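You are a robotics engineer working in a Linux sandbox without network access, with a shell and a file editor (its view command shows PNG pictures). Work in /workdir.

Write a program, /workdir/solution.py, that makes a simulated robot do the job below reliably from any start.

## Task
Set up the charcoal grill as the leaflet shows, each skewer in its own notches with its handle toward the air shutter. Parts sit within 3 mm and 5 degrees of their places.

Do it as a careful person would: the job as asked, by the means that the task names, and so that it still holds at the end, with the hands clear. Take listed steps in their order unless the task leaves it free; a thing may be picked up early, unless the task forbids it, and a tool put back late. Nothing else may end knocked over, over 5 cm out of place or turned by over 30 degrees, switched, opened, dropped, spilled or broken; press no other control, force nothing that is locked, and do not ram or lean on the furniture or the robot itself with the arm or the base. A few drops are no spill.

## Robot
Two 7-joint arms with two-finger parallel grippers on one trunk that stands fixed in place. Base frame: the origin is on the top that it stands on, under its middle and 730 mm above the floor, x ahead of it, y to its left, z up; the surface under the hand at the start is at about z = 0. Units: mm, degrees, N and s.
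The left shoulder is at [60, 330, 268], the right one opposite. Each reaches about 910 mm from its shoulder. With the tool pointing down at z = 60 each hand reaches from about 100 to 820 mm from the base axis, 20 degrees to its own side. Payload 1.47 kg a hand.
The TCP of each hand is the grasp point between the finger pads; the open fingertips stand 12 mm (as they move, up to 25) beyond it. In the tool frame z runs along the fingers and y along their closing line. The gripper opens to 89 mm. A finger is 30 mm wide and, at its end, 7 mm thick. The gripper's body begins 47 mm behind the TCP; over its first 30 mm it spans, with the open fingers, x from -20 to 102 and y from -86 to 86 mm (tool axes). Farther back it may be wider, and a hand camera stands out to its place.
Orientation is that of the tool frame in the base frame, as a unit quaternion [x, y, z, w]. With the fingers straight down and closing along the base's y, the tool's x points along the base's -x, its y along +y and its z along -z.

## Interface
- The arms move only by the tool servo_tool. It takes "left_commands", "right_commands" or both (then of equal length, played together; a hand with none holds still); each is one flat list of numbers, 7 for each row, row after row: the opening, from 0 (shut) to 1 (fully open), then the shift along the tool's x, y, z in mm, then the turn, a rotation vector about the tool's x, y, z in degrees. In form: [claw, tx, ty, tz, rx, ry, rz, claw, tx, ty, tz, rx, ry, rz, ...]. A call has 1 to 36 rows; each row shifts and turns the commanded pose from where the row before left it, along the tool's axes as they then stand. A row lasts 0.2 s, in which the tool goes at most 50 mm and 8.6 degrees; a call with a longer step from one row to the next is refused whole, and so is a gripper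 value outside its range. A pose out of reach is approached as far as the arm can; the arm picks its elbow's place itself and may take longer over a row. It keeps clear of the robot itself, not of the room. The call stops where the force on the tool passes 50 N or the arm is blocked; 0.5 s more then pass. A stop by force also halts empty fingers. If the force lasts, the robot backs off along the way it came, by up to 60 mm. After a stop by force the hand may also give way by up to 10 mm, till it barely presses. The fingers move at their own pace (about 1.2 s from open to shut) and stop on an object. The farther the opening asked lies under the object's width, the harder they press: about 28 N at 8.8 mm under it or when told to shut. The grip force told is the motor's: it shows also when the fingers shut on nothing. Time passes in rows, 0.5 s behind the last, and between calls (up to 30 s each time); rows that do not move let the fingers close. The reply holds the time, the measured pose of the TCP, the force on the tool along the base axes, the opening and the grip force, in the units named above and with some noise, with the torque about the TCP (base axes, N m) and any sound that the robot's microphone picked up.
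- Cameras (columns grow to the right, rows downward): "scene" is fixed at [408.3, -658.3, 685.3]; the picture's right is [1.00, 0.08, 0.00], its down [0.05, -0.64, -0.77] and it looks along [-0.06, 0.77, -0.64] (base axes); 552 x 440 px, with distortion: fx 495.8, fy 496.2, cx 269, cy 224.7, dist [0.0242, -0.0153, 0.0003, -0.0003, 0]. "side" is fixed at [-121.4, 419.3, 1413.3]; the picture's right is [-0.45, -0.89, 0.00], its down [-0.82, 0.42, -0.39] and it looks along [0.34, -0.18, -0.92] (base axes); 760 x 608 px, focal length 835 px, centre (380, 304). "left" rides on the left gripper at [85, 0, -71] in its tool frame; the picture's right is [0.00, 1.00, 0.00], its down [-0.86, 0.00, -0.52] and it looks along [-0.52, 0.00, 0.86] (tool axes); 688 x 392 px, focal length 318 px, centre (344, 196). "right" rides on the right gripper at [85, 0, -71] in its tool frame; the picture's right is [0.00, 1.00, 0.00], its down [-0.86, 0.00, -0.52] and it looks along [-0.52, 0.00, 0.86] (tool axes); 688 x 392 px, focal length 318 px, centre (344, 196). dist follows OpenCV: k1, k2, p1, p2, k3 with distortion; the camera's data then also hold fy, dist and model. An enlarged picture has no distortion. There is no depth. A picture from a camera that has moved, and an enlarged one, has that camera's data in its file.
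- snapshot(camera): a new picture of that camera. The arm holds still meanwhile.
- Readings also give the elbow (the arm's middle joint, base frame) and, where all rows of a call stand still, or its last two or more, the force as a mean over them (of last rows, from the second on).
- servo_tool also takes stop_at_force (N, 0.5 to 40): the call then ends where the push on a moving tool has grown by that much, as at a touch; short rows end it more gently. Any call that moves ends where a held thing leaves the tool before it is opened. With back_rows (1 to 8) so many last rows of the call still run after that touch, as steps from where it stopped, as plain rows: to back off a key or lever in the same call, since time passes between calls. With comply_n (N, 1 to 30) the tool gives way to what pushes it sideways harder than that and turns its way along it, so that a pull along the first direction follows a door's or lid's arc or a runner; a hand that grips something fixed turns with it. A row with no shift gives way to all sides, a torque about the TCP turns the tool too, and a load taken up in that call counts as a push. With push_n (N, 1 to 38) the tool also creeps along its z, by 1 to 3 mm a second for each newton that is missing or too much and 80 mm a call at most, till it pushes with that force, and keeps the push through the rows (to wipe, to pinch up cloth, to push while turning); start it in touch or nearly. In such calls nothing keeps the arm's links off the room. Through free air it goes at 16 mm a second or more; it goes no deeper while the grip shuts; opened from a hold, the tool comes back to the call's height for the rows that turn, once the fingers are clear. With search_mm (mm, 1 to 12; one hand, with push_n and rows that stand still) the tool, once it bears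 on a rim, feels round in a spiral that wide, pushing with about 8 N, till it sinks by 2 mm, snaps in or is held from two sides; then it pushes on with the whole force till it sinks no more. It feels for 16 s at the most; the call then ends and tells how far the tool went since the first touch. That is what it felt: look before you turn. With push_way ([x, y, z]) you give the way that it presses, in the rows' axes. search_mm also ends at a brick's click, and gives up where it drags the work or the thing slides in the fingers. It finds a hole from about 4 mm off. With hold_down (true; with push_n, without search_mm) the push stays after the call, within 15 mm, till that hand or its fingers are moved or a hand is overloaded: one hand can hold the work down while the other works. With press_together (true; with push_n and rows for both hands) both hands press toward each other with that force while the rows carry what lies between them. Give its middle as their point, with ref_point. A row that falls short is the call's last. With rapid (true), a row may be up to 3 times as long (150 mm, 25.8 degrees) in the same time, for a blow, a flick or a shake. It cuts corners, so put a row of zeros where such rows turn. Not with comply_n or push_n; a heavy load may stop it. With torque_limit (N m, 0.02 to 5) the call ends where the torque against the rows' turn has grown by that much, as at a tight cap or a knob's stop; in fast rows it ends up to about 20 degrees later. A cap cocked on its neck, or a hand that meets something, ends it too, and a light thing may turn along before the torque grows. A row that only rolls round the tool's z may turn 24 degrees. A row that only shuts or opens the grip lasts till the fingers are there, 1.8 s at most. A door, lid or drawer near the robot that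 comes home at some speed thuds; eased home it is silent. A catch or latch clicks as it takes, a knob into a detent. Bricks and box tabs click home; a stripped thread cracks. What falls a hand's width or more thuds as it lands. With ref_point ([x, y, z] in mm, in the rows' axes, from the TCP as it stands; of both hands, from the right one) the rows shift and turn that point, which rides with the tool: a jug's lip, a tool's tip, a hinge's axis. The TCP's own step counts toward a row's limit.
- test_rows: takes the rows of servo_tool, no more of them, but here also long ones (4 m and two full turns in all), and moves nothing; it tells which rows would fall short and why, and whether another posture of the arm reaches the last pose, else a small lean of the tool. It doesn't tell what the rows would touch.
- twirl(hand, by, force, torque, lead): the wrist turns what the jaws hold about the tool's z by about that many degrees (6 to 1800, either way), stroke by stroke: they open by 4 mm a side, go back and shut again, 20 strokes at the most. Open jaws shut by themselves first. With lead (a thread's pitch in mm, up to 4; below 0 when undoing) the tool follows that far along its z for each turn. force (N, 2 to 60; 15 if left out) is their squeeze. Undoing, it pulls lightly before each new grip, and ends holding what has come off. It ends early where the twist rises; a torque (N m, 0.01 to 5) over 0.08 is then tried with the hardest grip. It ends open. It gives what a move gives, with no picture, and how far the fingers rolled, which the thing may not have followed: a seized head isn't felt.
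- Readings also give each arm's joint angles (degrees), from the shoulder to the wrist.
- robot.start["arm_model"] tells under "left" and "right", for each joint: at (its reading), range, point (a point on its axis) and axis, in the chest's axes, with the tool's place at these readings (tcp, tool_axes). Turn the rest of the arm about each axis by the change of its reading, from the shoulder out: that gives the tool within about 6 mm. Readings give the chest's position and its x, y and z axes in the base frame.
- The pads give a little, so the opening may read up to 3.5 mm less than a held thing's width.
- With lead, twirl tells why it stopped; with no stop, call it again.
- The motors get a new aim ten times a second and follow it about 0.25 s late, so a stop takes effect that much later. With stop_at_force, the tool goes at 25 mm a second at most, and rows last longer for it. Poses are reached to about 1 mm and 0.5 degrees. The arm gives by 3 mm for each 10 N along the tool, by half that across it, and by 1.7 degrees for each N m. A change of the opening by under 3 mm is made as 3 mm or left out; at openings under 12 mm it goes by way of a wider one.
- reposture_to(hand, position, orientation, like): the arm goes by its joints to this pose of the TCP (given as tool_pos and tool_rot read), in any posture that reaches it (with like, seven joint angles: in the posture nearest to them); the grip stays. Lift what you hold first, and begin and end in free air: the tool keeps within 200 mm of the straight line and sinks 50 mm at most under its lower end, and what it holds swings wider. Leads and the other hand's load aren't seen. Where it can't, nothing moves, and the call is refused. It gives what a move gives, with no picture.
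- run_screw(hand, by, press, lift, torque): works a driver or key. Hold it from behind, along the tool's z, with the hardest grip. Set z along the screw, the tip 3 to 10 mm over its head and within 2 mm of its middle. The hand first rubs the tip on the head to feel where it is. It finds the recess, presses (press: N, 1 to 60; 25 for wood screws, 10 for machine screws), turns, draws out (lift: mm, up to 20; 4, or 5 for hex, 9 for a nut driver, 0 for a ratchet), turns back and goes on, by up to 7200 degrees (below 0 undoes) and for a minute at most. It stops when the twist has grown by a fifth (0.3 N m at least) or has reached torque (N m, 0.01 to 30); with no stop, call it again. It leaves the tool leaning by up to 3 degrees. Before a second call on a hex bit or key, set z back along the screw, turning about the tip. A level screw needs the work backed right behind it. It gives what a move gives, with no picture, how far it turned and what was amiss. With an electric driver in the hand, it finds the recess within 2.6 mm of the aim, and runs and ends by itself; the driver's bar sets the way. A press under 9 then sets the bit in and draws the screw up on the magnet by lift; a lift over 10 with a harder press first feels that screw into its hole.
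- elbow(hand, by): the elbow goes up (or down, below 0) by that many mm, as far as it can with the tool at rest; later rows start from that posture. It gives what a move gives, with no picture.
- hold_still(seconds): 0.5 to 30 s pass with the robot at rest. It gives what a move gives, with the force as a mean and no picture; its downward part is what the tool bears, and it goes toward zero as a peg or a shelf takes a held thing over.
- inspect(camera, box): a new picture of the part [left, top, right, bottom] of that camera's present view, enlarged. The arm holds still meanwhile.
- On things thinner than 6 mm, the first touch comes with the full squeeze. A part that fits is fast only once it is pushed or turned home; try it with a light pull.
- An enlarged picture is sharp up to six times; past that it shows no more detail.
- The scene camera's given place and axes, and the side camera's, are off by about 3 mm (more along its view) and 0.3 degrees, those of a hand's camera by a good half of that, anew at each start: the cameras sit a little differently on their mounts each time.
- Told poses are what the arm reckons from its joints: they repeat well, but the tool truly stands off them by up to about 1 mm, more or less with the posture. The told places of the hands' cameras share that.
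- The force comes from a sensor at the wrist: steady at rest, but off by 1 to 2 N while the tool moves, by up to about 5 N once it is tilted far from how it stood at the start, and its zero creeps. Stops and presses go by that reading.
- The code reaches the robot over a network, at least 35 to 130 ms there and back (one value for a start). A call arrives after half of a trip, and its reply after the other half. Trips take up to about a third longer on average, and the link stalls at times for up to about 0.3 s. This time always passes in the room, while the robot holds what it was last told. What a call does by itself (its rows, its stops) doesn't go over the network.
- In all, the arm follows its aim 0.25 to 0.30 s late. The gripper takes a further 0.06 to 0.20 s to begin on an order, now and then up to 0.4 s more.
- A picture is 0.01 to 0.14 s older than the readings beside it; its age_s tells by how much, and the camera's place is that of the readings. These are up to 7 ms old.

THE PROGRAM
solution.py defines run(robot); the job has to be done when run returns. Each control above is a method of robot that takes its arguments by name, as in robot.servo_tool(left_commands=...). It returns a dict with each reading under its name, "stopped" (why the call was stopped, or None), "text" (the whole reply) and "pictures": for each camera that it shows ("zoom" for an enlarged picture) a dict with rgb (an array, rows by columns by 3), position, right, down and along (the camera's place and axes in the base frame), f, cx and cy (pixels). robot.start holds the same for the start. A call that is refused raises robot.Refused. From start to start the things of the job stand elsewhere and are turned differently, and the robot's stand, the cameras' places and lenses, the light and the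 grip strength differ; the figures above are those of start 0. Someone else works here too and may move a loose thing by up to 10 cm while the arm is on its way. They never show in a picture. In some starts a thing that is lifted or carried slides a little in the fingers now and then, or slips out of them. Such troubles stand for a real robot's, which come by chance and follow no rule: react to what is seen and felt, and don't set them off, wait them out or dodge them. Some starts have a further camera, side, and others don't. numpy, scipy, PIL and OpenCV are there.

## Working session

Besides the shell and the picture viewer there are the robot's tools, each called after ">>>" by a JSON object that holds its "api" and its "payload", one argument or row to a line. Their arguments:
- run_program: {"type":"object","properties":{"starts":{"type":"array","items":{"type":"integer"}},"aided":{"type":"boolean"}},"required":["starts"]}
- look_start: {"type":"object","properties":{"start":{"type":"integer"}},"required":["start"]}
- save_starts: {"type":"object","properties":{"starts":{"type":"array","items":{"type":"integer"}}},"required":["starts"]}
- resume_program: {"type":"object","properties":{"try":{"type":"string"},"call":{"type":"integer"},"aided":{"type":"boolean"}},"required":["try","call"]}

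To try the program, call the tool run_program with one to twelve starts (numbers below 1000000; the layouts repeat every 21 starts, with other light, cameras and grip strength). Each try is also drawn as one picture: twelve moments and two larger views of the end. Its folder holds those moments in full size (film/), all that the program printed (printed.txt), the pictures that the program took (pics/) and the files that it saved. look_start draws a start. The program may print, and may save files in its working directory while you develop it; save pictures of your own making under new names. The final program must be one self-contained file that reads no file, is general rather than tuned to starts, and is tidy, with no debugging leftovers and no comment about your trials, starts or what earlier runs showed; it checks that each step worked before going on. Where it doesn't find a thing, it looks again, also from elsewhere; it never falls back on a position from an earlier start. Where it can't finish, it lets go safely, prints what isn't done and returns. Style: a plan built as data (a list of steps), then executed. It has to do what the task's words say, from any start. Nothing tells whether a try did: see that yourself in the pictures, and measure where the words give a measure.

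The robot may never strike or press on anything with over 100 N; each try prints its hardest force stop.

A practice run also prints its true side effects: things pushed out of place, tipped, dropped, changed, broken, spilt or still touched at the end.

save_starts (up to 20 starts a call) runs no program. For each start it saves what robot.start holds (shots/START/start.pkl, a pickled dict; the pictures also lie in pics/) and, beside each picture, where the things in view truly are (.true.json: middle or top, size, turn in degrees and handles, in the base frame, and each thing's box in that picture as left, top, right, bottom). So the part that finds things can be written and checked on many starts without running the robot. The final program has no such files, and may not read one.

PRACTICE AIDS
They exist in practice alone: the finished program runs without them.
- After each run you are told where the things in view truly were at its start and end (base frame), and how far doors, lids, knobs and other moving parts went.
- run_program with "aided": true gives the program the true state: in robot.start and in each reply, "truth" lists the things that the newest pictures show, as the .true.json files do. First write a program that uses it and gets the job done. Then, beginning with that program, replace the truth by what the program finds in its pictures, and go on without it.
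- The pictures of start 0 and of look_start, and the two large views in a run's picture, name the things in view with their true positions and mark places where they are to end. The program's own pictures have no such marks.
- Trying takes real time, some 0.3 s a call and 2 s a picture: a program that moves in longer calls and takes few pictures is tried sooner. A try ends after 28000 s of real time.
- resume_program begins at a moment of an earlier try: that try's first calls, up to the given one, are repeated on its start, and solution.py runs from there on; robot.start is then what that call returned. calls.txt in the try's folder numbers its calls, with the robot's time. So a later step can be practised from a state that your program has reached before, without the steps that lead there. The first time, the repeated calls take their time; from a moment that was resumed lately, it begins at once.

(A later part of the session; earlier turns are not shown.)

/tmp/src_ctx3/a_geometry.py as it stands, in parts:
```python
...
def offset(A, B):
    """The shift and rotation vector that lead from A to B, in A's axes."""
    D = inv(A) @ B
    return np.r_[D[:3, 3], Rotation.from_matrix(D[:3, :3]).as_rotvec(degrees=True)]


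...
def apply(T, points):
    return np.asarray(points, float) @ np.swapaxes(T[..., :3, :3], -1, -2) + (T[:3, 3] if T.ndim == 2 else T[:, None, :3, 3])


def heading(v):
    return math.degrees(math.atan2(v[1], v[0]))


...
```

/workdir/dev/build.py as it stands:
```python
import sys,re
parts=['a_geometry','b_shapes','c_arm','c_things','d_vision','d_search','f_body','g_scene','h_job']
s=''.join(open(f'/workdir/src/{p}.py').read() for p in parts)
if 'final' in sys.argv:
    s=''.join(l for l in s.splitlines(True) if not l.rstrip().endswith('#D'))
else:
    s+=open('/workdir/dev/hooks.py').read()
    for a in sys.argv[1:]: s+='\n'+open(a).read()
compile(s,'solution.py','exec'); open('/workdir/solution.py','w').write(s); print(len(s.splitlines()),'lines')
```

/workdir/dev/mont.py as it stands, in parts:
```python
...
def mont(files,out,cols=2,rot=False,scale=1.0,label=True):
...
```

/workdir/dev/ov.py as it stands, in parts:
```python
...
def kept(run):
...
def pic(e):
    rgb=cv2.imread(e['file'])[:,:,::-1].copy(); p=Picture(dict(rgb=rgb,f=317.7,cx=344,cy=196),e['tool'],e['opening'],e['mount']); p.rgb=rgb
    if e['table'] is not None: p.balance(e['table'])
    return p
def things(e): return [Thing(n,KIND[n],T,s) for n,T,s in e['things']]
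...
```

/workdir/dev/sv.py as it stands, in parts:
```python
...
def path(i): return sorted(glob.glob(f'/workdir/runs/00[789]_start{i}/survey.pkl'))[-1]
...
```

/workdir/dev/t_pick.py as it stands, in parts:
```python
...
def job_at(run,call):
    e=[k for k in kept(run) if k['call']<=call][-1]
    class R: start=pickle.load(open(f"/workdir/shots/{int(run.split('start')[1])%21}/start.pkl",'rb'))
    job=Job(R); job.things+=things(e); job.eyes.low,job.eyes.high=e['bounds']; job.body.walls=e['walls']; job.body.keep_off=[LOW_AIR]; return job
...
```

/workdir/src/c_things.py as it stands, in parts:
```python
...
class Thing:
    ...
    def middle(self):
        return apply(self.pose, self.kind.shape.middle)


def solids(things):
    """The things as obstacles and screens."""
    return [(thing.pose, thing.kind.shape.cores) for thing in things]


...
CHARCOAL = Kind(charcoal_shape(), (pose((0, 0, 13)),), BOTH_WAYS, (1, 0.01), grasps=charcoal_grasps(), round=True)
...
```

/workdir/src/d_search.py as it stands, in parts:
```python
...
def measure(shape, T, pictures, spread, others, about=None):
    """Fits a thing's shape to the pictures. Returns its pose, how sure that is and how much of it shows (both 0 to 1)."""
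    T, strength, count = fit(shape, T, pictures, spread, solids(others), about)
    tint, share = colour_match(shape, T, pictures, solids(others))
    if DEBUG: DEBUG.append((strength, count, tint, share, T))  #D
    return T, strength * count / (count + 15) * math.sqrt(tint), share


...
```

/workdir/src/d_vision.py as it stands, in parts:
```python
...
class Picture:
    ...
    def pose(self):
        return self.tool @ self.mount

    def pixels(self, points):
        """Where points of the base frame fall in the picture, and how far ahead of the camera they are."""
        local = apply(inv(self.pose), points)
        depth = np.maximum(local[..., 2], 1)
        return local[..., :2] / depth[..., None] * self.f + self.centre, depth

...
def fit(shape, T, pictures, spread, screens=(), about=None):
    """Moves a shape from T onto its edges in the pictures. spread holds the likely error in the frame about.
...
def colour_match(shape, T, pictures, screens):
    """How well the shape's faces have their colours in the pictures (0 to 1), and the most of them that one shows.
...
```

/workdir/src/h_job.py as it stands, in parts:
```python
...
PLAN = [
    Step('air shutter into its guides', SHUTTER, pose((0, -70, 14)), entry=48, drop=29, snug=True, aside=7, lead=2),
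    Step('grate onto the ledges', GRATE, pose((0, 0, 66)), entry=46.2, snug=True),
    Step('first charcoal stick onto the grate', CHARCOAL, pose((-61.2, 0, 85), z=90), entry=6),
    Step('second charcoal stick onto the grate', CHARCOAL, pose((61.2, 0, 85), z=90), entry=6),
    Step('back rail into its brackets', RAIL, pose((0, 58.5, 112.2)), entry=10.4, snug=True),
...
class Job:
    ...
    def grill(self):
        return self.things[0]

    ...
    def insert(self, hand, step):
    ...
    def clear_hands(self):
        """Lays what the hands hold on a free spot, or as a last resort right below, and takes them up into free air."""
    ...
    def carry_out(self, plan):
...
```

```bash
cd /workdir; cat dev/t_pick.py; cat dev/drop.py; cat dev/hooks.py; cat dev/res.py; cat /tmp/tl.py; cat dev/sm.sh; ls runs | tail -12
```

```text
"""t_pick.py RUN CALL INDEX [x y z yaw] : what the planner would do with a thing as recorded"""
from ov import *
import lib
def job_at(run,call):
    e=[k for k in kept(run) if k['call']<=call][-1]
    class R: start=pickle.load(open(f"/workdir/shots/{int(run.split('start')[1])%21}/start.pkl",'rb'))
    job=Job(R); job.things+=things(e); job.eyes.low,job.eyes.high=e['bounds']; job.body.walls=e['walls']; job.body.keep_off=[LOW_AIR]; return job
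if __name__=='__main__':
    job=job_at(sys.argv[1],int(sys.argv[2])); t=job.things[int(sys.argv[3])]
    if len(sys.argv)>4: a=list(map(float,sys.argv[4:])); t.pose=pose(a[:3],z=a[3])@t.kind.grounded(t.kind.sides[-1])
    print(t.name,t.middle,'in grill',apply(inv(job.grill.pose),t.middle)); t0=time.time()
    c=job.choose(t,next(s for s in PLAN if s.kind is t.kind))
    if c is None: job.choose_drag(t)
    print(f'{time.time()-t0:.0f}s')


# practice only: lets every part fall once or twice on its way, and logs the true poses (run aided)
import zlib
DROPS = Counter(); TRUE = {}
_call, _report, _keep, _run2 = Body.call, report, keep, _run
class Proxy:
    def __init__(s, robot): s._r = robot; s.start = robot.start; s.Refused = robot.Refused
    def __getattr__(s, n):
        def f(**k):
            r = getattr(s._r, n)(**k)
            if n == 'snapshot':
                STATE['truth'] = r.get('truth') or []
                for name in {t['name'] for t in STATE['truth']}: TRUE[name] = [t for t in STATE['truth'] if t['name'] == name]
            return r
        return f
def _run(robot):
    global RNG
    RNG = np.random.default_rng(zlib.crc32(np.round(robot.start['left_tool_pos'], 1).tobytes() + robot.start['pictures']['scene']['rgb'].tobytes()) + SALT)
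    _run2(Proxy(robot))
SALT, MOST = 0, 1
def call(self, control, **a):
    h = next((h for h in self.hands if h.load and (a.get('hand') == h.name or h.name + '_commands' in a)), None)
    if h and DROPS[h.load] < MOST and not self.other(h).load and (control == 'reposture_to' and RNG.random() < .65 or a.get('stop_at_force') == GUARD and RNG.random() < .6):
        DROPS[h.load] += 1; v = np.zeros(3)
        if control == 'reposture_to':
            q = h.joints + RNG.random() ** 1.5 * (np.array(a['like']) - h.joints); T = h.arm.forward(q)[0][0]
            with suppress(self.robot.Refused): self.send(control, hand=h.name, position=T[:3, 3].tolist(), like=q.tolist(), orientation=Rotation.from_matrix(T[:3, :3]).as_quat().tolist())
            v = h.tool[:3, :3].T @ (unit((np.array(a['position']) - h.tool[:3, 3]) * [1, 1, 0]) * RNG.uniform(0, 22))
        w = min(h.opening + 8, FULL_OPENING) / FULL_OPENING; turn = RNG.normal(size=3) * 2
        note('DROP', h.load.name, h.load.middle.round(), norm(v))
        self.send('servo_tool', **{h.name + '_commands': [w, *v, *turn] * 3 + [w, 0, 0, 0, 0, 0, 0] * 3 + [h.asked / FULL_OPENING, 0, 0, 0, 0, 0, 0]})
        return _call(self, 'hold_still', seconds=0.5)
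    return _call(self, control, **a)
Body.call = call
def report(thing, sureness):
    key = thing.name.split()[0] if 'holder' not in thing.name else 'holder'
    ts = [t for n, l in TRUE.items() for t in l if key in n and ('holder' in n) == ('holder' in thing.name) and ('stand' in n) == ('stand' in thing.name)]
    t = min(ts, key=lambda t: norm(t['centre'] - thing.middle), default=None)
    note('seen', thing.name, thing.middle.round(), 'up', thing.pose[2, :3], sureness, '| true', t and (t['centre'], t['yaw'], t.get('tilt')), t and round(norm(t['centre'] - thing.middle)))
def keep(eyes, hand, picture):
    _keep(eyes, hand, picture)
    with open('truth.pkl', 'ab') as f: pickle.dump((STATE['calls'], STATE['truth'], [t.fallen for t in eyes.things]), f)


import pickle, time, traceback, sys
np.set_printoptions(precision=2, suppress=True, linewidth=220)
DEBUG = None
LOG = open('log.txt', 'w'); KEPT = []; STATE = dict(clock=0, truth={}, calls=0, cpu=time.process_time())
def note(*a):
    print(f"[{STATE['calls']} {STATE['clock']:.0f}s]", *[round(float(x), 2) if isinstance(x, (float, np.floating)) else x for x in a], file=LOG, flush=True)
def trace(body, control, arguments, reply):
    STATE['clock'] = reply['clock']; STATE['calls'] += 1
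    if reply['stopped'] and 'stop_at_force' not in arguments: note('STOPPED', control, reply['stopped'])
    with open('replies.txt', 'a') as f: print(STATE['calls'], control, {k: (len(v) // 7, np.round(v[:7], 2).tolist()) if 'commands' in k else v for k, v in arguments.items() if k not in ('like', 'position', 'orientation')}, reply['text'].replace('\n', ' | '), file=f)
def keep(eyes, hand, picture):
    STATE['calls'] += 1
    with open('kept.pkl', 'ab') as f:
        pickle.dump(dict(call=STATE['calls'], hand=hand.name, tool=picture.tool, opening=hand.opening, mount=hand.mount, table=hand.table_colour, joints=[h.joints for h in eyes.body.hands],
                         load=hand.load and eyes.things.index(hand.load), bounds=(eyes.low,eyes.high), walls=eyes.body.walls, things=[(t.name, t.pose, t.seated) for t in eyes.things]), f)
def landed(hand, before, goal, stopped, options):
    with open('landed.pkl', 'ab') as f: pickle.dump((STATE['calls'], hand.name, before, goal, hand.tool, stopped, options), f)
def report(thing, sureness):
    note('seen', thing.name, thing.pose[:3, 3].round(1), round(heading(thing.pose[:, 0]), 1), 'up', thing.pose[2, :3], sureness)
_run = run
def run(robot):
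    try: _run(robot)
    except Exception:
        print(traceback.format_exc()[-700:]); note(traceback.format_exc())
    note('cpu', time.process_time() - STATE['cpu'])
"""res.py RUN CALL TAIL : dev solution that restores the state kept at CALL and runs go(job) of TAIL"""
import sys,pickle,base64,subprocess,re
run,call,tail=sys.argv[1],int(sys.argv[2]),sys.argv[3]
f=open(f'/workdir/runs/{run}/kept.pkl','rb'); K=[]
while True:
    try: K.append(pickle.load(f))
    except EOFError: break
e=[k for k in K if k['call']<=call][-1]; print('call',e['call'])
st=pickle.load(open(f"/workdir/shots/{int(run.split('start')[1])%21}/start.pkl",'rb'))
e['arm_model']=st['arm_model']; e['cal']={k['hand']:(k['mount'],k['table']) for k in K if k['table'] is not None}
blob=base64.b64encode(pickle.dumps(e)).decode()
open('/tmp/tail.py','w').write(f'''
import base64
E=pickle.loads(base64.b64decode("{blob}"))
def _run(robot):
    class R:
        start={{**robot.hold_still(seconds=0.5),'arm_model':E['arm_model']}}
        def __getattr__(s,n): return getattr(robot,n)
    job=Job(R()); b=job.body; KIND={{n:k for n,k,*_ in SCENE}}; STATE['calls']=E['call']+1; STATE['base']=E['call']
    job.things+=[Thing(t[0],KIND[t[0]],*t[1:]) for t in E['things']]
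    job.eyes.low,job.eyes.high=E.get('bounds',(np.array([20,-500]),np.array([730,790]))); b.keep_off=[LOW_AIR]; b.walls=surroundings(job.eyes.low[1]-10,job.eyes.high[1]+10)
    for h in b.hands:
        h.mount,h.table_colour=E['cal'][h.name]
        if h.name==E['hand'] and E['load'] is not None:
            h.load=job.things[E['load']]; h.grip=h.taken=inv(h.tool)@h.load.pose; h.asked=0
            h.grasp=min(h.load.kind.grasps,key=lambda g:norm(offset(inv(g.tool),h.grip)))
    go(job,next(h for h in b.hands if h.name==E['hand']))
'''+open(tail).read())
subprocess.run(['python3','/workdir/dev/build.py','/tmp/tail.py'])
def go(job,hand):
    hand.load=None; t=job.things[-1]; t.fallen=True; t.pose=pose((503,153,0))@t.kind.rests[0]
    job.body.walls=surroundings(job.eyes.low[1]-10,job.eyes.high[1]+10); job.eyes.high[0]=705
    job.clear_hands(); job.carry_out(PLAN[:1])
#!/bin/bash
# sm.sh RUNPREFIX : what happened after each drop or trouble
for d in /workdir/runs/$1*; do echo "== $d"; grep -E "DROP|TROUBLE|Error|PLACED|cpu" $d/log.txt | sed -E 's/ +/ /g; s/ (into|onto) (the|its) [a-z ]*//; s/ out of the fingers//' | cut -c1-${2:-110}; done
032_start100
032_start101
032_start102
032_start103
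033_start21
033_start22
034_start21
034_start22
035_start23
035_start24
035_start25
035_start26
```

```bash
cd /workdir; cat > /tmp/q1.py <<'E'
import sys; sys.path.insert(0,'/workdir/dev')
from t_pick import *
job=job_at('035_start23',800)
for i in (11,12):
    t=job.things[i]; print(i,t.seated,t.middle.round(),apply(inv(job.grill.pose),t.middle).round(), heading((inv(job.grill.pose)@t.pose)[:,1]))
E
dev/py /tmp/q1.py; grep -n "charcoal" runs/035_start23/log.txt | cut -c1-200 | head -70; dev/py dev/t_pick.py 035_start25 $(grep -E "seen charcoal" runs/035_start25/log.txt | tail -1 | sed -E 's/^\[([0-9]+).*/\1/') 11
```

```text
11 False [413. -90.  16.] [355.  82.  16.] -30.415974641505514
12 False [280. 272.  85.] [-27.  34.  86.] -179.23484386149008
12:[50 82s] seen charcoal stick [414. -90.  15.] up [0. 0. 1.] 0.29 | true ([414.0, -90.0, 13.0], 72.0, 0) 2
13:[50 82s] seen charcoal stick [509. 122.  13.] up [ 0. -0.  1.] 0.27 | true ([509.0, 122.0, 13.0], -62.0, 0) 0
85:[343 598s] seen charcoal stick [509. 122.  13.] up [-0.  0.  1.] 0.3 | true ([509.0, 122.0, 13.0], -62.0, 0) 1
86:[343 598s] choose charcoal stick right 0 0 cost 0.4 pick [0. 0.] put [1.2 0.4]
92:[367 640s] DROP charcoal stick [292. 276. 174.] 18.85
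94:[371 646s] TROUBLE the charcoal stick slipped out of the fingers
96:[394 681s] seen charcoal stick [276. 257. 107.] up [ 0.02 -0.29  0.96] 0.08 | true ([280.0, 272.0, 84.0], -76.0, 90) 28
97:[452 787s] seen charcoal stick [431. -89.   8.] up [-0.    0.01  1.  ] 0.08 | true ([414.0, -91.0, 13.0], 72.0, 0) 18
98:[465 810s] seen charcoal stick [281. 271.  86.] up [-0.    0.04  1.  ] 0.1 | true ([280.0, 272.0, 84.0], -76.0, 90) 2
99:[471 818s] seen charcoal stick [279. 272.  83.] up [-0.   -0.01  1.  ] 0.12 | true ([280.0, 272.0, 84.0], -76.0, 90) 1
100:[471 818s] TROUBLE no hand can get at the charcoal stick or at its place
101:[477 829s] seen charcoal stick [271. 268.  93.] up [-0.   -0.01  1.  ] 0.06 | true ([280.0, 272.0, 84.0], -76.0, 90) 13
102:[490 850s] seen charcoal stick [280. 272.  83.] up [-0.    0.02  1.  ] 0.08 | true ([280.0, 272.0, 84.0], -76.0, 90) 1
103:[496 859s] seen charcoal stick [280. 272.  85.] up [-0.   -0.04  1.  ] 0.14 | true ([280.0, 272.0, 84.0], -76.0, 90) 1
104:[542 935s] seen charcoal stick [280. 271.  87.] up [0.   0.03 1.  ] 0.12 | true ([280.0, 272.0, 84.0], -76.0, 90) 3
105:[548 964s] seen charcoal stick [400. -80.  43.] up [-0.   -0.06  1.  ] 0.06 | true ([414.0, -91.0, 13.0], 72.0, 0) 35
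106:[563 991s] seen charcoal stick [498.  16.  10.] up [-0.   -0.02  1.  ] 0.06 | true ([414.0, -91.0, 13.0], 72.0, 0) 136
107:[571 1002s] seen charcoal stick [435. 561.  33.] up [ 0.   -0.04  1.  ] 0.06 | true ([280.0, 272.0, 84.0], -76.0, 90) 332
108:[571 1002s] TROUBLE no hand can get at the charcoal stick or at its place
109:[579 1019s] seen charcoal stick [280. 272.  85.] up [-0.   -0.02  1.  ] 0.13 | true ([280.0, 272.0, 84.0], -76.0, 90) 1
110:[591 1040s] seen charcoal stick [280. 272.  85.] up [-0.   -0.01  1.  ] 0.12 | true ([280.0, 272.0, 84.0], -76.0, 90) 1
111:[643 1137s] seen charcoal stick [399. -81.  44.] up [-0.   -0.06  1.  ] 0.07 | true ([414.0, -91.0, 13.0], 72.0, 0) 35
112:[657 1160s] seen charcoal stick [264. 250. 108.] up [ 0.   -0.06  1.  ] 0.07 | true ([280.0, 272.0, 84.0], -76.0, 90) 36
113:[665 1173s] seen charcoal stick [379. 666.  11.] up [-0.   -0.01  1.  ] 0.04 | true ([280.0, 272.0, 84.0], -76.0, 90) 413
114:[665 1173s] TROUBLE no hand can get at the charcoal stick or at its place
115:[673 1189s] seen charcoal stick [280. 272.  85.] up [-0.   -0.02  1.  ] 0.18 | true ([280.0, 272.0, 84.0], -76.0, 90) 1
116:[673 1189s] TROUBLE no hand can get at the charcoal stick or at its place
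117:[679 1199s] seen charcoal stick [280. 272.  85.] up [-0.   -0.01  1.  ] 0.09 | true ([280.0, 272.0, 84.0], -76.0, 90) 1
118:[692 1224s] seen charcoal stick [280. 272.  85.] up [-0.   -0.01  1.  ] 0.12 | true ([280.0, 272.0, 84.0], -76.0, 90) 1
119:[744 1322s] seen charcoal stick [432. -89.  13.] up [ 0.   -0.02  1.  ] 0.06 | true ([414.0, -91.0, 13.0], 72.0, 0) 18
120:[757 1345s] seen charcoal stick [301. 164.  86.] up [ 0. -0.  1.] 0.08 | true ([280.0, 272.0, 84.0], -76.0, 90) 110
121:[764 1355s] seen charcoal stick [493.  17.  12.] up [-0.   -0.05  1.  ] 0.05 | true ([414.0, -91.0, 13.0], 72.0, 0) 134
122:[764 1355s] TROUBLE no hand can get at the charcoal stick or at its place
123:[772 1368s] seen charcoal stick [280. 272.  85.] up [-0.   -0.01  1.  ] 0.11 | true ([280.0, 272.0, 84.0], -76.0, 90) 1
124:[785 1390s] seen charcoal stick [280. 272.  84.] up [-0.   -0.01  1.  ] 0.16 | true ([280.0, 272.0, 84.0], -76.0, 90) 1
125:[785 1390s] TROUBLE no hand can get at the charcoal stick or at its place
126:[791 1401s] seen charcoal stick [280. 272.  84.] up [-0.   -0.01  1.  ] 0.09 | true ([280.0, 272.0, 84.0], -76.0, 90) 0
127:[803 1421s] seen charcoal stick [280. 272.  85.] up [-0.   -0.01  1.  ] 0.08 | true ([280.0, 272.0, 84.0], -76.0, 90) 1
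128:[856 1520s] seen charcoal stick [429. -88.   7.] up [-0.    0.03  1.  ] 0.09 | true ([414.0, -91.0, 13.0], 72.0, 0) 17
129:[869 1544s] seen charcoal stick [280. 272.  85.] up [-0.   -0.01  1.  ] 0.15 | true ([280.0, 272.0, 84.0], -76.0, 90) 1
130:[869 1544s] TROUBLE no hand can get at the charcoal stick or at its place
131:[875 1556s] seen charcoal stick [280. 272.  85.] up [-0.    0.01  1.  ] 0.07 | true ([280.0, 272.0, 84.0], -76.0, 90) 1
132:[888 1578s] seen charcoal stick [273. 270.  90.] up [-0.   -0.02  1.  ] 0.11 | true ([280.0, 272.0, 84.0], -76.0, 90) 10
133:[940 1677s] seen charcoal stick [403. -83.  43.] up [0.   0.04 1.  ] 0.05 | true ([414.0, -91.0, 13.0], 72.0, 0) 33
134:[954 1704s] seen charcoal stick [456. -63.  44.] up [ 0.   -0.15  0.99] 0.07 | true ([414.0, -91.0, 13.0], 72.0, 0) 60
135:[961 1716s] seen charcoal stick [272. 239. 109.] up [0. 0. 1.] 0.06 | true ([280.0, 272.0, 84.0], -76.0, 90) 43
136:[961 1716s] TROUBLE no hand can get at the charcoal stick or at its place
137:[967 1724s] seen charcoal stick [282. 270.  87.] up [0.   0.07 1.  ] 0.1 | true ([280.0, 272.0, 84.0], -76.0, 90) 4
138:[980 1746s] seen charcoal stick [279. 273.  90.] up [-0.   -0.04  1.  ] 0.08 | true ([280.0, 272.0, 84.0], -76.0, 90) 6
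139:[1032 1844s] seen charcoal stick [427. -89.   5.] up [0.   0.03 1.  ] 0.07 | true ([414.0, -91.0, 13.0], 72.0, 0) 16
140:[1047 1868s] seen charcoal stick [498.  24.   9.] up [ 0.   -0.04  1.  ] 0.07 | true ([414.0, -91.0, 13.0], 72.0, 0) 142
141:[1054 1879s] seen charcoal stick [269. 244. 110.] up [ 0.   -0.07  1.  ] 0.06 | true ([280.0, 272.0, 84.0], -76.0, 90) 40
142:[1054 1879s] TROUBLE no hand can get at the charcoal stick or at its place
143:[1061 1891s] seen charcoal stick [272. 269.  90.] up [0.   0.03 1.  ] 0.09 | true ([280.0, 272.0, 84.0], -76.0, 90) 10
144:[1075 1917s] seen charcoal stick [280. 272.  85.] up [0.   0.02 1.  ] 0.13 | true ([280.0, 272.0, 84.0], -76.0, 90) 1
145:[1135 2032s] seen charcoal stick [493.  26.  10.] up [-0.   -0.05  1.  ] 0.05 | true ([414.0, -91.0, 13.0], 72.0, 0) 141
146:[1149 2057s] seen charcoal stick [435. -95.  39.] up [0.   0.01 1.  ] 0.07 | true ([414.0, -91.0, 13.0], 72.0, 0) 34
147:[1163 2083s] seen charcoal stick [273. 266.  94.] up [-0.    0.05  1.  ] 0.09 | true ([280.0, 272.0, 84.0], -76.0, 90) 13
148:[1163 2083s] TROUBLE no hand can get at the charcoal stick or at its place
149:[1170 2094s] seen charcoal stick [280. 271.  85.] up [0.   0.02 1.  ] 0.14 | true ([280.0, 272.0, 84.0], -76.0, 90) 1
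150:[1183 2117s] seen charcoal stick [280. 272.  85.] up [0.   0.01 1.  ] 0.13 | true ([280.0, 272.0, 84.0], -76.0, 90) 1
151:[1236 2217s] seen charcoal stick [416. -88.  46.] up [-0.   -0.06  1.  ] 0.07 | true ([414.0, -91.0, 13.0], 72.0, 0) 34
152:[1249 2242s] seen charcoal stick [265. 189.  83.] up [0.   0.05 1.  ] 0.08 | true ([280.0, 272.0, 84.0], -76.0, 90) 84
153:[1256 2254s] seen charcoal stick [445. 504.  37.] up [0.   0.01 1.  ] 0.06 | true ([280.0, 272.0, 84.0], -76.0, 90) 289
154:[1256 2254s] TROUBLE no hand can get at the charcoal stick or at its place
charcoal stick [343.8  176.72  10.61] in grill [-13.79 100.32  10.95]
choose charcoal stick left 0 0 cost inf pick [12.8 12.9] put [0.4 0.4]
stage left 112 [580.  48.  13.] 25.90335365712603
3s
```

```bash
cd /workdir; python3 dev/build.py; dev/py dev/t_pick.py 035_start23 800 12; (dev/py dev/t_sim.py 3 | tail -3) & (dev/py dev/t_sim.py 5 | tail -3); wait; grep -n "DROP\|TROUBLE" runs/035_start24/log.txt runs/035_start25/log.txt runs/035_start26/log.txt | cut -c1-170 | awk -F: '{c[$1]++; if (c[$1]<=8) print}'
```

```text
2008 lines
charcoal stick [280.02 272.49  85.19] in grill [-27.18  34.14  85.64]
choose charcoal stick left 0 0 cost inf pick [13.3 12.5] put [1.2 0.4]
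stage right 115 [540. 128.  13.] 25.45477934127257
2s
3 done 9 calls 289 staged [] {} [] 18s
5 done 9 calls 302 staged [] {} [] 18s
runs/035_start24/log.txt:23:[92 185s] DROP air shutter [ 405. -240.  191.] 12.51
runs/035_start24/log.txt:25:[96 192s] TROUBLE the air shutter slipped out of the fingers
runs/035_start24/log.txt:60:[233 429s] TROUBLE the fingers missed the grate
runs/035_start24/log.txt:68:[259 473s] DROP grate [292. 516. 167.] 6.28
runs/035_start24/log.txt:70:[263 479s] TROUBLE the grate slipped out of the fingers
runs/035_start24/log.txt:100:[348 622s] DROP charcoal stick [300. 304. 174.] 0.0
runs/035_start24/log.txt:102:[352 628s] TROUBLE the charcoal stick slipped out of the fingers
runs/035_start24/log.txt:109:[462 823s] TROUBLE no hand can get at the charcoal stick or at its place
runs/035_start25/log.txt:24:[83 168s] TROUBLE the air shutter slipped out of the fingers
runs/035_start25/log.txt:32:[121 230s] DROP air shutter [525. 230. 222.] 16.16
runs/035_start25/log.txt:34:[125 236s] TROUBLE the air shutter slipped out of the fingers
runs/035_start25/log.txt:71:[243 440s] TROUBLE the grate slipped out of the fingers
runs/035_start25/log.txt:79:[271 487s] DROP grate [309. 418. 164.] 8.37
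runs/035_start25/log.txt:81:[275 493s] TROUBLE the grate slipped out of the fingers
runs/035_start25/log.txt:91:[302 538s] TROUBLE the grate slipped out of the fingers
runs/035_start25/log.txt:114:[378 662s] DROP charcoal stick [426. 226. 201.] 17.22
runs/035_start26/log.txt:23:[96 196s] DROP air shutter [523. 178. 183.] 6.88
runs/035_start26/log.txt:25:[100 202s] TROUBLE the air shutter slipped out of the fingers
runs/035_start26/log.txt:32:[212 504s] TROUBLE the air shutter is not to be seen
runs/035_start26/log.txt:39:[316 804s] TROUBLE the air shutter is not to be seen
runs/035_start26/log.txt:47:[413 1082s] TROUBLE the air shutter is not to be seen
```

```bash
cd /workdir; cat > dev/tl.py <<'E'
def go(job,hand):
    hand.load=None
    for step in PLAN:
        for t in job.things:
            if t.seated and t.kind is step.kind and step not in job.parts and t not in job.parts.values() and norm(apply(job.grill.pose@step.place,t.kind.shape.middle)-t.middle)<12: job.parts[step]=t
    for i,at in FALLEN.items():
        t=job.things[i]; t.fallen=True
        if at: t.pose=pose(at)@t.kind.rests[0]
    job.clear_hands(); job.carry_out(PLAN[:UPTO]); print([s.name for s in PLAN[:UPTO] if s not in job.parts])
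E
cat > dev/rs.sh <<'E'
#!/bin/bash
# rs.sh RUN CALL 'FALLEN dict' UPTO
(echo "FALLEN=$3; UPTO=$4"; cat /workdir/dev/tl.py) > /tmp/tl2.py; python3 /workdir/dev/res.py $1 $2 /tmp/tl2.py
E
chmod +x dev/rs.sh; sed -n 92,98p runs/035_start23/log.txt | cut -c1-160; grep -n snapshot runs/035_start23/calls.txt | awk -F: '$1>365 && $1<400' | cut -c1-100; dev/rs.sh 035_start23 394 '{12:(292,276,0)}' 4
```

```text
[367 640s] DROP charcoal stick [292. 276. 174.] 18.85
[371 646s] squeeze [20.9, 20.8] 0.0
[371 646s] TROUBLE the charcoal stick slipped out of the fingers
[388 676s] dropped in? [ 3.12  0.47  0.26  0.02  0.04 -0.14] 0.04
[394 681s] seen charcoal stick [276. 257. 107.] up [ 0.02 -0.29  0.96] 0.08 | true ([280.0, 272.0, 84.0], -76.0, 90) 28
[452 787s] seen charcoal stick [431. -89.   8.] up [-0.    0.01  1.  ] 0.08 | true ([414.0, -91.0, 13.0], 72.0, 0) 18
[465 810s] seen charcoal stick [281. 271.  86.] up [-0.    0.04  1.  ] 0.1 | true ([280.0, 272.0, 84.0], -76.0, 90) 2
384:384 669.0 s snapshot
388:388 675.7 s snapshot
391:391 678.2 s snapshot
394:394 681.4 s snapshot
397:397 685.8 s snapshot
2035 lines
call 394
```

>>> {"api": "resume_program", "payload": {
  "try": "035_start23",
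  "call": 394
}}

```text
start 23: the program ran to its end; ended at 1945 s after 692 calls; force stops 0; side effects: none; picture: runs/036_start23/film.png
truly, at the start (base frame, mm): clay table grill middle [249.0, 237.0, 62.0], turned -77.0 degrees; iron fire grate middle [100.0, 587.0, 16.0], turned -48.0 degrees; air shutter middle [415.0, 130.0, 4.0], turned -174.0 degrees; notched rail middle [322.0, 566.0, 20.0], turned -81.0 degrees; charcoal stick middle [509.0, 122.0, 13.0], turned -62.0 degrees; notched rail middle [463.0, 461.0, 12.0], turned -83.0 degrees; charcoal stick middle [414.0, -90.0, 13.0], turned 72.0 degrees; chicken skewer middle [181.0, -155.0, 21.0], turned -118.0 degrees; pepper skewer middle [634.0, 15.0, 13.0], turned 148.0 degrees; meatball skewer middle [496.0, 217.0, 13.0], turned 92.0 degrees; shutter stand middle [445.0, 15.0, 20.0], turned -90.0 degrees; skewer plate middle [261.0, -76.0, 5.0], turned -98.0 degrees; leaflet middle [620.0, 526.0, 133.0], turned -90.0 degrees; rail holder middle [346.0, 570.0, 9.0], turned -81.0 degrees
truly, at the end (base frame, mm): clay table grill middle [249.0, 237.0, 62.0], turned -77.0 degrees; iron fire grate middle [252.0, 239.0, 82.0], turned 103.0 degrees; air shutter middle [173.0, 220.0, 60.0], turned -77.0 degrees; notched rail middle [322.0, 566.0, 20.0], turned -81.0 degrees; charcoal stick middle [266.0, 178.0, 84.0], turned 103.0 degrees; notched rail middle [463.0, 461.0, 12.0], turned -83.0 degrees; charcoal stick middle [237.0, 295.0, 84.0], turned -77.0 degrees; chicken skewer middle [181.0, -155.0, 21.0], turned -118.0 degrees; pepper skewer middle [641.0, 25.0, 13.0], turned 148.0 degrees; meatball skewer middle [496.0, 217.0, 13.0], turned 92.0 degrees; rail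 holder middle [346.0, 570.0, 9.0], turned -81.0 degrees; shutter stand middle [439.0, 21.0, 20.0], turned -94.0 degrees; leaflet middle [620.0, 526.0, 133.0], turned -90.0 degrees
first charcoal stick onto the grate: the fingers missed the charcoal stick
first charcoal stick onto the grate: the charcoal stick does not go in
second charcoal stick onto the grate: the charcoal stick is not to be seen
[]
```

```bash
cd /workdir; cut -c1-190 runs/036_start23/log.txt
```

```text
[401 688s] seen charcoal stick [277.2 204.4  92.9] 6.8 up [0.   0.11 0.99] 0.07
[413 707s] seen charcoal stick [288.8 229.6 121.2] 17.0 up [ 0.   -0.08  1.  ] 0.07
[465 806s] seen charcoal stick [429.6 -88.    6.1] 161.9 up [ 0.   -0.04  1.  ] 0.1
[479 831s] seen charcoal stick [455.  -66.1  39.2] 165.9 up [ 0.01 -0.1   1.  ] 0.07
[487 844s] seen charcoal stick [298.2 178.3  59.3] 17.6 up [0.   0.61 0.79] 0.11
[501 868s] seen charcoal stick [485.7 390.2  12.8] 9.3 up [ 0.   -0.05  1.  ] 0.06
[501 868s] drag [-23.83  -7.56   0.  ] right 2 1.6 7
[512 907s] TROUBLE the fingers missed the charcoal stick
[527 934s] seen charcoal stick [297.6 189.   85.6] 13.3 up [-0.   -0.01  1.  ] 0.08
[539 954s] seen charcoal stick [279.6 247.4 107.8] 16.0 up [ 0.   -0.1   0.99] 0.06
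[584 1028s] seen charcoal stick [272.4 268.7  92. ] 12.8 up [0.   0.02 1.  ] 0.09
[590 1057s] seen charcoal stick [430.  -88.6   5.3] 161.8 up [-0.    0.01  1.  ] 0.1
[604 1082s] seen charcoal stick [282.2 269.5  87.8] 12.8 up [0.   0.06 1.  ] 0.09
[611 1095s] seen charcoal stick [492.5  23.4   9.4] 175.8 up [0.   0.01 1.  ] 0.06
[627 1123s] seen charcoal stick [442.5 517.3  35.4] 10.1 up [ 0.  -0.1  1. ] 0.05
[633 1133s] seen charcoal stick [472.6 447.8  13. ] 12.1 up [-0.    0.02  1.  ] 0.06
[633 1133s] drag [ 47.5  -15.61   0.  ] left 95 1.99 13
[642 1162s] touched [-0.01  1.02  1.91  0.35  0.11  0.04] [-0.1 -1.   0.3]
[643 1166s] dragged [ 46.67 -15.63 -17.91] [-2.1 -0.7  2.6]
[659 1194s] seen charcoal stick [413.1 -89.5  13.7] 162.4 up [-0. -0.  1.] 0.36
[659 1194s] seen charcoal stick [420.4 -68.4  47.1] 165.3 up [ 0.01 -0.14  0.99] 0.07
[659 1194s] choose charcoal stick right 5 0 cost 0.4 pick [0. 0.] put [1.2 0.4]
[662 1200s] seen charcoal stick [427.1 -81.9  45.6] 162.5 up [-0.   -0.16  0.99] 0.13
[662 1200s] from above [0.22 0.08 0.04 0.04 0.   0.21]
[666 1210s] before grasp [-0.13  0.42  0.07  0.14  0.    0.06] 0.27
[671 1216s] at grasp [ 0.55  0.54 -0.03 -0.02 -0.17  0.27]
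[674 1220s] squeeze [27.9, 28.5] 26.4
[677 1223s] in hand [-0.34 -0.12  0.22] [ 0.55  0.07 -0.17] 0.3 0.3 [-0.9 -0.4 -0.4]
[682 1231s] in hand [-0.55  0.    0.12] [ 0.55  0.07 -0.17] 0.22 0.22 [-0.9 -0.6 -0.5]
[682 1231s] grill [-1.14 -1.32  0.58  0.01  0.05  0.12] 0.38
[685 1237s] in hand [-0.46  0.13  0.08] [ 0.55  0.07 -0.17] 0.16 0.17 [-1.2 -0.4 -0.7]
[685 1237s] grill [ 0.02 -0.05  0.16 -0.    0.03  0.01] 0.37
[687 1239s] entry [ 0.33  0.34 -0.35  0.01  0.01 -0.08] [-0.3 -0.4 -0.5] [ 0.06 -0.05  0.03]
[688 1240s] lowered [ 0.28 -0.18  6.95  0.01  0.01 -0.08] [-0.9 -0.7  0.2] [ 0.07 -0.12  0.03]
[689 1242s] lowered [ 0.26 -0.27  6.45  0.01  0.01 -0.08] [-1.3 -0.8  0. ] [ 0.09 -0.17  0.03]
[703 1264s] seen grill [253.3 236.9  -0.2] -76.9 up [0. 0. 1.] 0.3
[713 1285s] in hand [-0.57 -0.    0.1 ] [ 0.55  0.07 -0.17] 0.21 0.21 [-0.8 -0.3 -0.5]
[713 1285s] grill [-1.66 -0.8   0.48  0.01  0.06  0.12] 0.38
[716 1292s] in hand [-0.43  0.17  0.13] [ 0.55  0.07 -0.17] 0.14 0.15 [-0.5 -0.9 -0.5]
[716 1292s] grill [ 0.04 -0.04  0.28  0.    0.04  0.  ] 0.37
[721 1296s] entry [ 0.11  0.81 -0.28  0.16  0.01 -0.21] [-0.5 -0.8 -0.8] [ 0.12 -0.09  0.04]
[722 1298s] lowered [0.34 0.12 5.82 0.16 0.01 0.29] [-0.7 -0.4 -0.3] [ 0.02 -0.09  0.03]
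[723 1299s] lowered [ 0.39 -0.1   5.32  0.16  0.01  0.29] [-0.7 -0.7 -0.1] [ 0.06 -0.09  0.03]
[724 1301s] TROUBLE the charcoal stick does not go in
[730 1317s] laid [0.79 0.21 1.1  0.   0.03 0.11]
[748 1350s] seen charcoal stick [459.9 127.1  13.2] 60.2 up [0.   0.01 1.  ] 0.35
[748 1350s] choose charcoal stick left 7 0 cost 1.4 pick [0.2 1. ] put [1.2 1.4]
[751 1356s] from above [-0.13 -0.44  0.03  0.03  0.    0.03]
[755 1365s] before grasp [ 0.22 -0.09  0.04  0.05 -0.    0.07] 0.24
[760 1371s] at grasp [-0.56 -0.09  0.78 -0.11 -0.5   0.01]
[763 1374s] squeeze [28.2, 28.1] 26.4
[766 1377s] in hand [ 0.46  0.19 -0.14] [-0.54  0.88 -0.61] 0.25 0.26 [-0.7 -1.  -0.5]
[771 1386s] in hand [ 0.26  0.12 -0.08] [-0.54  0.88 -0.61] 0.22 0.22 [-0.8 -1.2 -0.5]
[771 1386s] grill [ 1.06  0.76 -0.13  0.   -0.01 -0.31] 0.25
[774 1391s] in hand [-0.08  0.22 -0.03] [-0.54  0.88 -0.61] 0.18 0.18 [-0.8 -0.9 -0.6]
[774 1391s] grill [ 0.56 -0.12  0.08  0.02 -0.02 -0.1 ] 0.21
[779 1396s] entry [ 0.03  0.59 -0.21  0.1   0.1  -0.02] [-0.7 -1.  -0.6] [ 0.16 -0.11 -0.04]
[780 1398s] lowered [ 0.66 -0.52  3.25 -0.32  0.08 -0.11] [-0.9 -1.  -0.4] [ 0.15 -0.14 -0.06]
[790 1411s] PLACED first charcoal stick onto the grate [-0.45 -1.03  0.77 -0.11  0.07  0.52] 0.23 1.0
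[790 1411s]   still air shutter into its guides [-0.29 -0.76  1.25  0.35 -0.12 -0.04] 0.19 1.0
[790 1411s]   still grate onto the ledges [-1.17 -0.39 -0.36  0.44  0.09  0.22] 0.18 0.94
[803 1434s] seen charcoal stick [414.1 -33.4  13.1] 84.6 up [-0. -0.  1.] 0.02
[860 1529s] seen charcoal stick [488.8  21.2  45.6] 4.7 up [-0.01  0.38  0.92] 0.04
[873 1572s] seen charcoal stick [289.4 233.6 126.3] 11.2 up [-0.    0.07  1.  ] 0.08
[880 1584s] seen charcoal stick [496.9  18.8  10.1] 174.8 up [-0.   -0.03  1.  ] 0.07
[888 1597s] seen charcoal stick [298.9 173.2  87.3] 13.3 up [0.   0.02 1.  ] 0.09
[903 1627s] TROUBLE the charcoal stick is not to be seen
[909 1637s] seen charcoal stick [475.8 -43.6  12.7] 89.7 up [-0.    0.05  1.  ] 0.02
[966 1729s] seen charcoal stick [492.5  23.7  11.5] 174.4 up [-0.    0.01  1.  ] 0.05
[980 1772s] seen charcoal stick [278.7 272.   84.1] 12.6 up [-0. -0.  1.] 0.16
[980 1772s] choose charcoal stick left 0 0 cost inf pick [14.4 13.7] put [0.4 0.4]
[980 1772s] stage right 115 [540. 128.  13.] 26.67
[990 1795s] from above [-1.29  0.99  0.39 -0.01  0.   -0.07]
[994 1801s] before grasp [-0.24  0.28  0.18 -0.25 -0.   -0.21] 0.29
[998 1806s] at grasp [-0.31  0.23  0.52 -0.38 -0.42  0.3 ]
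[1001 1810s] squeeze [27.4, 28.0] 84.0
[1004 1813s] in hand [-0.44  0.37 -0.16] [-0.51 -0.08 -0.3 ] 0.18 0.23 [-0.3 -0.5 -0.9]
[1010 1829s] laid [-0.38  0.14  1.18 -0.24  0.02 -0.15]
[1026 1859s] seen charcoal stick [540.6 125.6  13.3] 90.4 up [0.   0.01 1.  ] 0.38
[1026 1859s] choose charcoal stick left 5 0 cost 0.4 pick [0. 0.] put [0.4 0.4]
[1029 1864s] from above [-0.04 -0.23  0.11 -0.03  0.   -0.32]
[1033 1872s] before grasp [ 0.3  -0.12  0.19 -0.02  0.   -0.12] 0.29
[1038 1878s] at grasp [-0.33  0.17  0.51  0.12 -0.04  0.26]
[1041 1882s] squeeze [27.2, 28.0] 26.4
[1044 1885s] in hand [ 0.13  0.61 -0.41] [-0.43  0.51 -0.04] 0.19 0.29 [-0.7 -1.6 -0.6]
[1049 1892s] in hand [-0.13  0.42 -0.14] [-0.43  0.51 -0.04] 0.18 0.22 [-1.  -1.6 -0.2]
[1049 1892s] grill [ 0.94 -0.1   0.27  0.   -0.04 -0.13] 0.32
[1052 1897s] in hand [-0.    0.56 -0.12] [-0.43  0.51 -0.04] 0.13 0.17 [-1.  -1.6 -0.4]
[1052 1897s] grill [-0.11 -0.08  0.19 -0.   -0.03  0.01] 0.32
[1057 1901s] entry [-0.08  0.27  0.24 -0.18 -0.16  0.22] [-1.1 -1.6 -0.4] [ 0.24 -0.17  0.01]
[1058 1904s] lowered [-0.41  0.1  -0.46  0.32 -0.06 -0.35] [-1.1 -1.4  3.5] [ 0.31 -0.08  0.01]
[1068 1920s] PLACED second charcoal stick onto the grate [-1.85  0.2   1.99  0.21 -0.08  0.05] 0.24 1.0
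[1074 1929s] PLACED second charcoal stick onto the grate [-0.38  0.24 -0.06 -0.05  0.03 -0.65] 0.23 1.0
[1074 1929s]   still air shutter into its guides [-0.36 -0.16  0.02  0.85 -0.13 -0.2 ] 0.22 1.0
[1074 1929s]   still grate onto the ledges [-1.26 -0.48 -0.82  0.15  0.    0.08] 0.16 0.87
[1074 1929s]   still first charcoal stick onto the grate [-2.3  -1.48  0.24  0.01 -0.02  0.55] 0.24 1.0
[1080 1938s]   still first charcoal stick onto the grate [-2.42 -1.21  0.17  0.03  0.05  0.8 ] 0.23 1.0
[1086 1945s]   still first charcoal stick onto the grate [-1.89 -1.12  0.5  -0.1   0.06  0.49] 0.22 1.0
[1086 1945s] cpu 179.72
```

```bash
cd /workdir; cat dev/ov.py; cat dev/t_fall.py; ls runs/036_start23/pics | head -30; grep -n snapshot runs/036_start23/calls.txt | awk -F: '$1>390' | head -8
```

```text
from lib import *
import glob
KIND={n:k for n,k,_ in SCENE}
def kept(run):
    f=open(f'/workdir/runs/{run}/kept.pkl','rb'); out=[]
    while True:
        try: out.append(pickle.load(f))
        except EOFError: break
    files=sorted(x for x in glob.glob(f'/workdir/runs/{run}/pics/*.png') if not x.split('/')[-1].startswith('000'))
    files.sort(key=lambda x:int(x.split('/')[-1].split('_')[0]))
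    for e,x in zip(out,files): e['file']=x
    for e in out:
        if e['table'] is None: e['table'],e['mount']=next(((o['table'],o['mount']) for o in out if o['hand']==e['hand'] and o['table'] is not None),(None,CAMERA))
    return out
def pic(e):
    rgb=cv2.imread(e['file'])[:,:,::-1].copy(); p=Picture(dict(rgb=rgb,f=317.7,cx=344,cy=196),e['tool'],e['opening'],e['mount']); p.rgb=rgb
    if e['table'] is not None: p.balance(e['table'])
    return p
def things(e): return [Thing(n,KIND[n],T,s) for n,T,s in e['things']]
def draw(e,on=True,zoom=1):
    p=pic(e); th=things(e); im=(255*(p.rgb[:,:,::-1]/255.)**.7).astype(np.uint8)
    if zoom!=1: im=cv2.resize(im,None,fx=zoom,fy=zoom,interpolation=cv2.INTER_CUBIC)
    for t in th if on else ():
        tr=Traces(p,t.kind.shape,t.pose,solids(o for o in th if o is not t),2)
        if not len(tr.index): continue
        _,v,w=tr.nearest(.4); P=(tr.pixels+.5)*zoom-.5
        for a,n,vv in zip(P,tr.normals,v):
            tt=n[::-1]*[1,-1]*1.2; cv2.line(im,tuple(((a-tt)*16).astype(int)),tuple(((a+tt)*16).astype(int)),(0,255,0) if vv>.2 else (0,0,255),1,cv2.LINE_AA,4)
    cv2.putText(im,str(e['call']),(3,14),0,.5,(0,0,255),1); return im
if __name__=='__main__':
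    ims=[]
    for a in sys.argv[1:]:
        if '_' in a: K=kept(a)
        else: ims.append(draw(min(K,key=lambda e:abs(e['call']-int(a.rstrip('n')))),not a.endswith('n')))
    mont(ims,'v/a.png',2)
"""t_fall.py RUN INDEX WITHIN call call ... : the fallen search on recorded pictures"""
from ov import *
import lib
run,idx,within=sys.argv[1],int(sys.argv[2]),int(sys.argv[3]); K=kept(run); E=[min(K,key=lambda e:abs(e['call']-int(a))) for a in sys.argv[4:]]
class B: things=things(E[0])
eyes=Eyes(B); eyes.low,eyes.high=E[0].get('bounds',(np.array([20,-500]),np.array([705,790]))); t=B.things[idx]; t.fallen=True
ps=[pic(e) for e in E]; t0=time.time(); S=eyes.sightings(t,ps,within)
print(t.name,'from',t.middle,f'{time.time()-t0:.0f}s')
for s,T in S[:4]: print(round(s,3),round(colour_match(t.kind.shape,T,ps,solids(eyes.others(t)))[1],2),apply(T,t.kind.shape.middle),'up',T[2,:3])
mont([overlay(p,[(t.kind.shape,S[0][1])],2,solids(eyes.others(t)),(400,300)) for p in ps[:4]],'v/a.png',2)
1003_left.json
1003_left.png
1013_right.json
1013_right.png
1017_right.json
1017_right.png
1021_right.json
1021_right.png
1025_right.json
1025_right.png
1029_right.json
1029_right.png
1039_left.json
1039_left.png
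1043_left.json
1043_left.png
1054_right.json
1054_right.png
1058_right.json
1058_right.png
1068_right.json
1068_right.png
1072_right.json
1072_right.png
1087_left.json
1087_left.png
1090_left.json
1090_left.png
1093_left.json
1093_left.png
391:391 678.2 s snapshot
394:394 681.4 s snapshot
398:398 684.9 s snapshot
401:401 688.2 s snapshot
404:404 692.7 s snapshot
407:407 696.5 s snapshot
410:410 703.7 s snapshot
413:413 707.0 s snapshot
```

```bash
cd /workdir; cat > /tmp/q2.py <<'E'
import sys; sys.path.insert(0,'/workdir/dev')
from ov import *
K=kept('036_start23'); print([e['call'] for e in K][:30])
ims=[]
for c in (398,401,524,527,977,980):
    e=min(K,key=lambda e:abs(e['call']-c)); p=pic(e); th=things(e); G=th[0].pose
    T=G@pose((-27.2,34.1,85),z=0)@pose(z=90)
    px=p.pixels(T[:3,3][None])[0][0]; x,y=int(px[0]),int(px[1])
    im=cv2.resize(p.rgb[:,:,::-1],None,fx=3,fy=3,interpolation=cv2.INTER_CUBIC); im=cv2.copyMakeBorder(im,300,300,400,400,0)
    im=im[y*3+100:y*3+500,x*3+130:x*3+670].copy(); cv2.putText(im,str(e['call']),(3,14),0,.5,(0,0,255),1); ims.append(im)
    lib.DEBUG if 0 else None
    others=[t for t in th if t is not th[12]]
    U,s,sh=measure(CHARCOAL.shape,T,[p],(2,2,1,1,.01,1),others)
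    print(e['call'],round(s,3),sh,fit(CHARCOAL.shape,T,[p],(2,2,1,1,.01,1),solids(others))[1:],colour_match(CHARCOAL.shape,U,[p],solids(others)),offset(T,U).round(1))
mont(ims,'v/a.png',3)
E
sed -i '/lib.DEBUG/d' /tmp/q2.py; dev/py /tmp/q2.py
```

```text
[398, 401, 404, 407, 410, 413, 416, 420, 424, 428, 432, 442, 446, 450, 454, 458, 462, 465, 476, 479, 484, 487, 491, 494, 498, 501, 524, 527, 530, 533]
398 0.016 0.2781456953642384 (0.0672058858483165, 36) (np.float64(0.11092396672417522), np.float64(0.2781456953642384)) [ 0.1  0.  -0.  -0.   0.  -0. ]
401 0.013 0.34146341463414637 (0.055467272054055064, 38) (np.float64(0.10601709839030213), np.float64(0.34146341463414637)) [ 0.4 -0.3 -0.   0.  -0.   0. ]
524 0.009 1.0 (0.02197240722812945, 48) (np.float64(0.29659028634990103), np.float64(1.0)) [-0. -0. -0. -0.  0.  0.]
527 0.013 1.0 (0.029302023322819865, 47) (np.float64(0.3625106121050683), np.float64(1.0)) [ 0.  -0.1 -0.  -0.   0.   0. ]
976 0.01 1.0 (0.04382022846392588, 77) (np.float64(0.07095051221451476), np.float64(1.0)) [-0.1 -0.  -0.   0.  -0.  -0. ]
980 0.062 0.8481012658227848 (0.11625979641444119, 42) (np.float64(0.5313464674738144), np.float64(0.8481012658227848)) [ 1.5  0.2 -0.2  0.1 -0.   0.1]
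```

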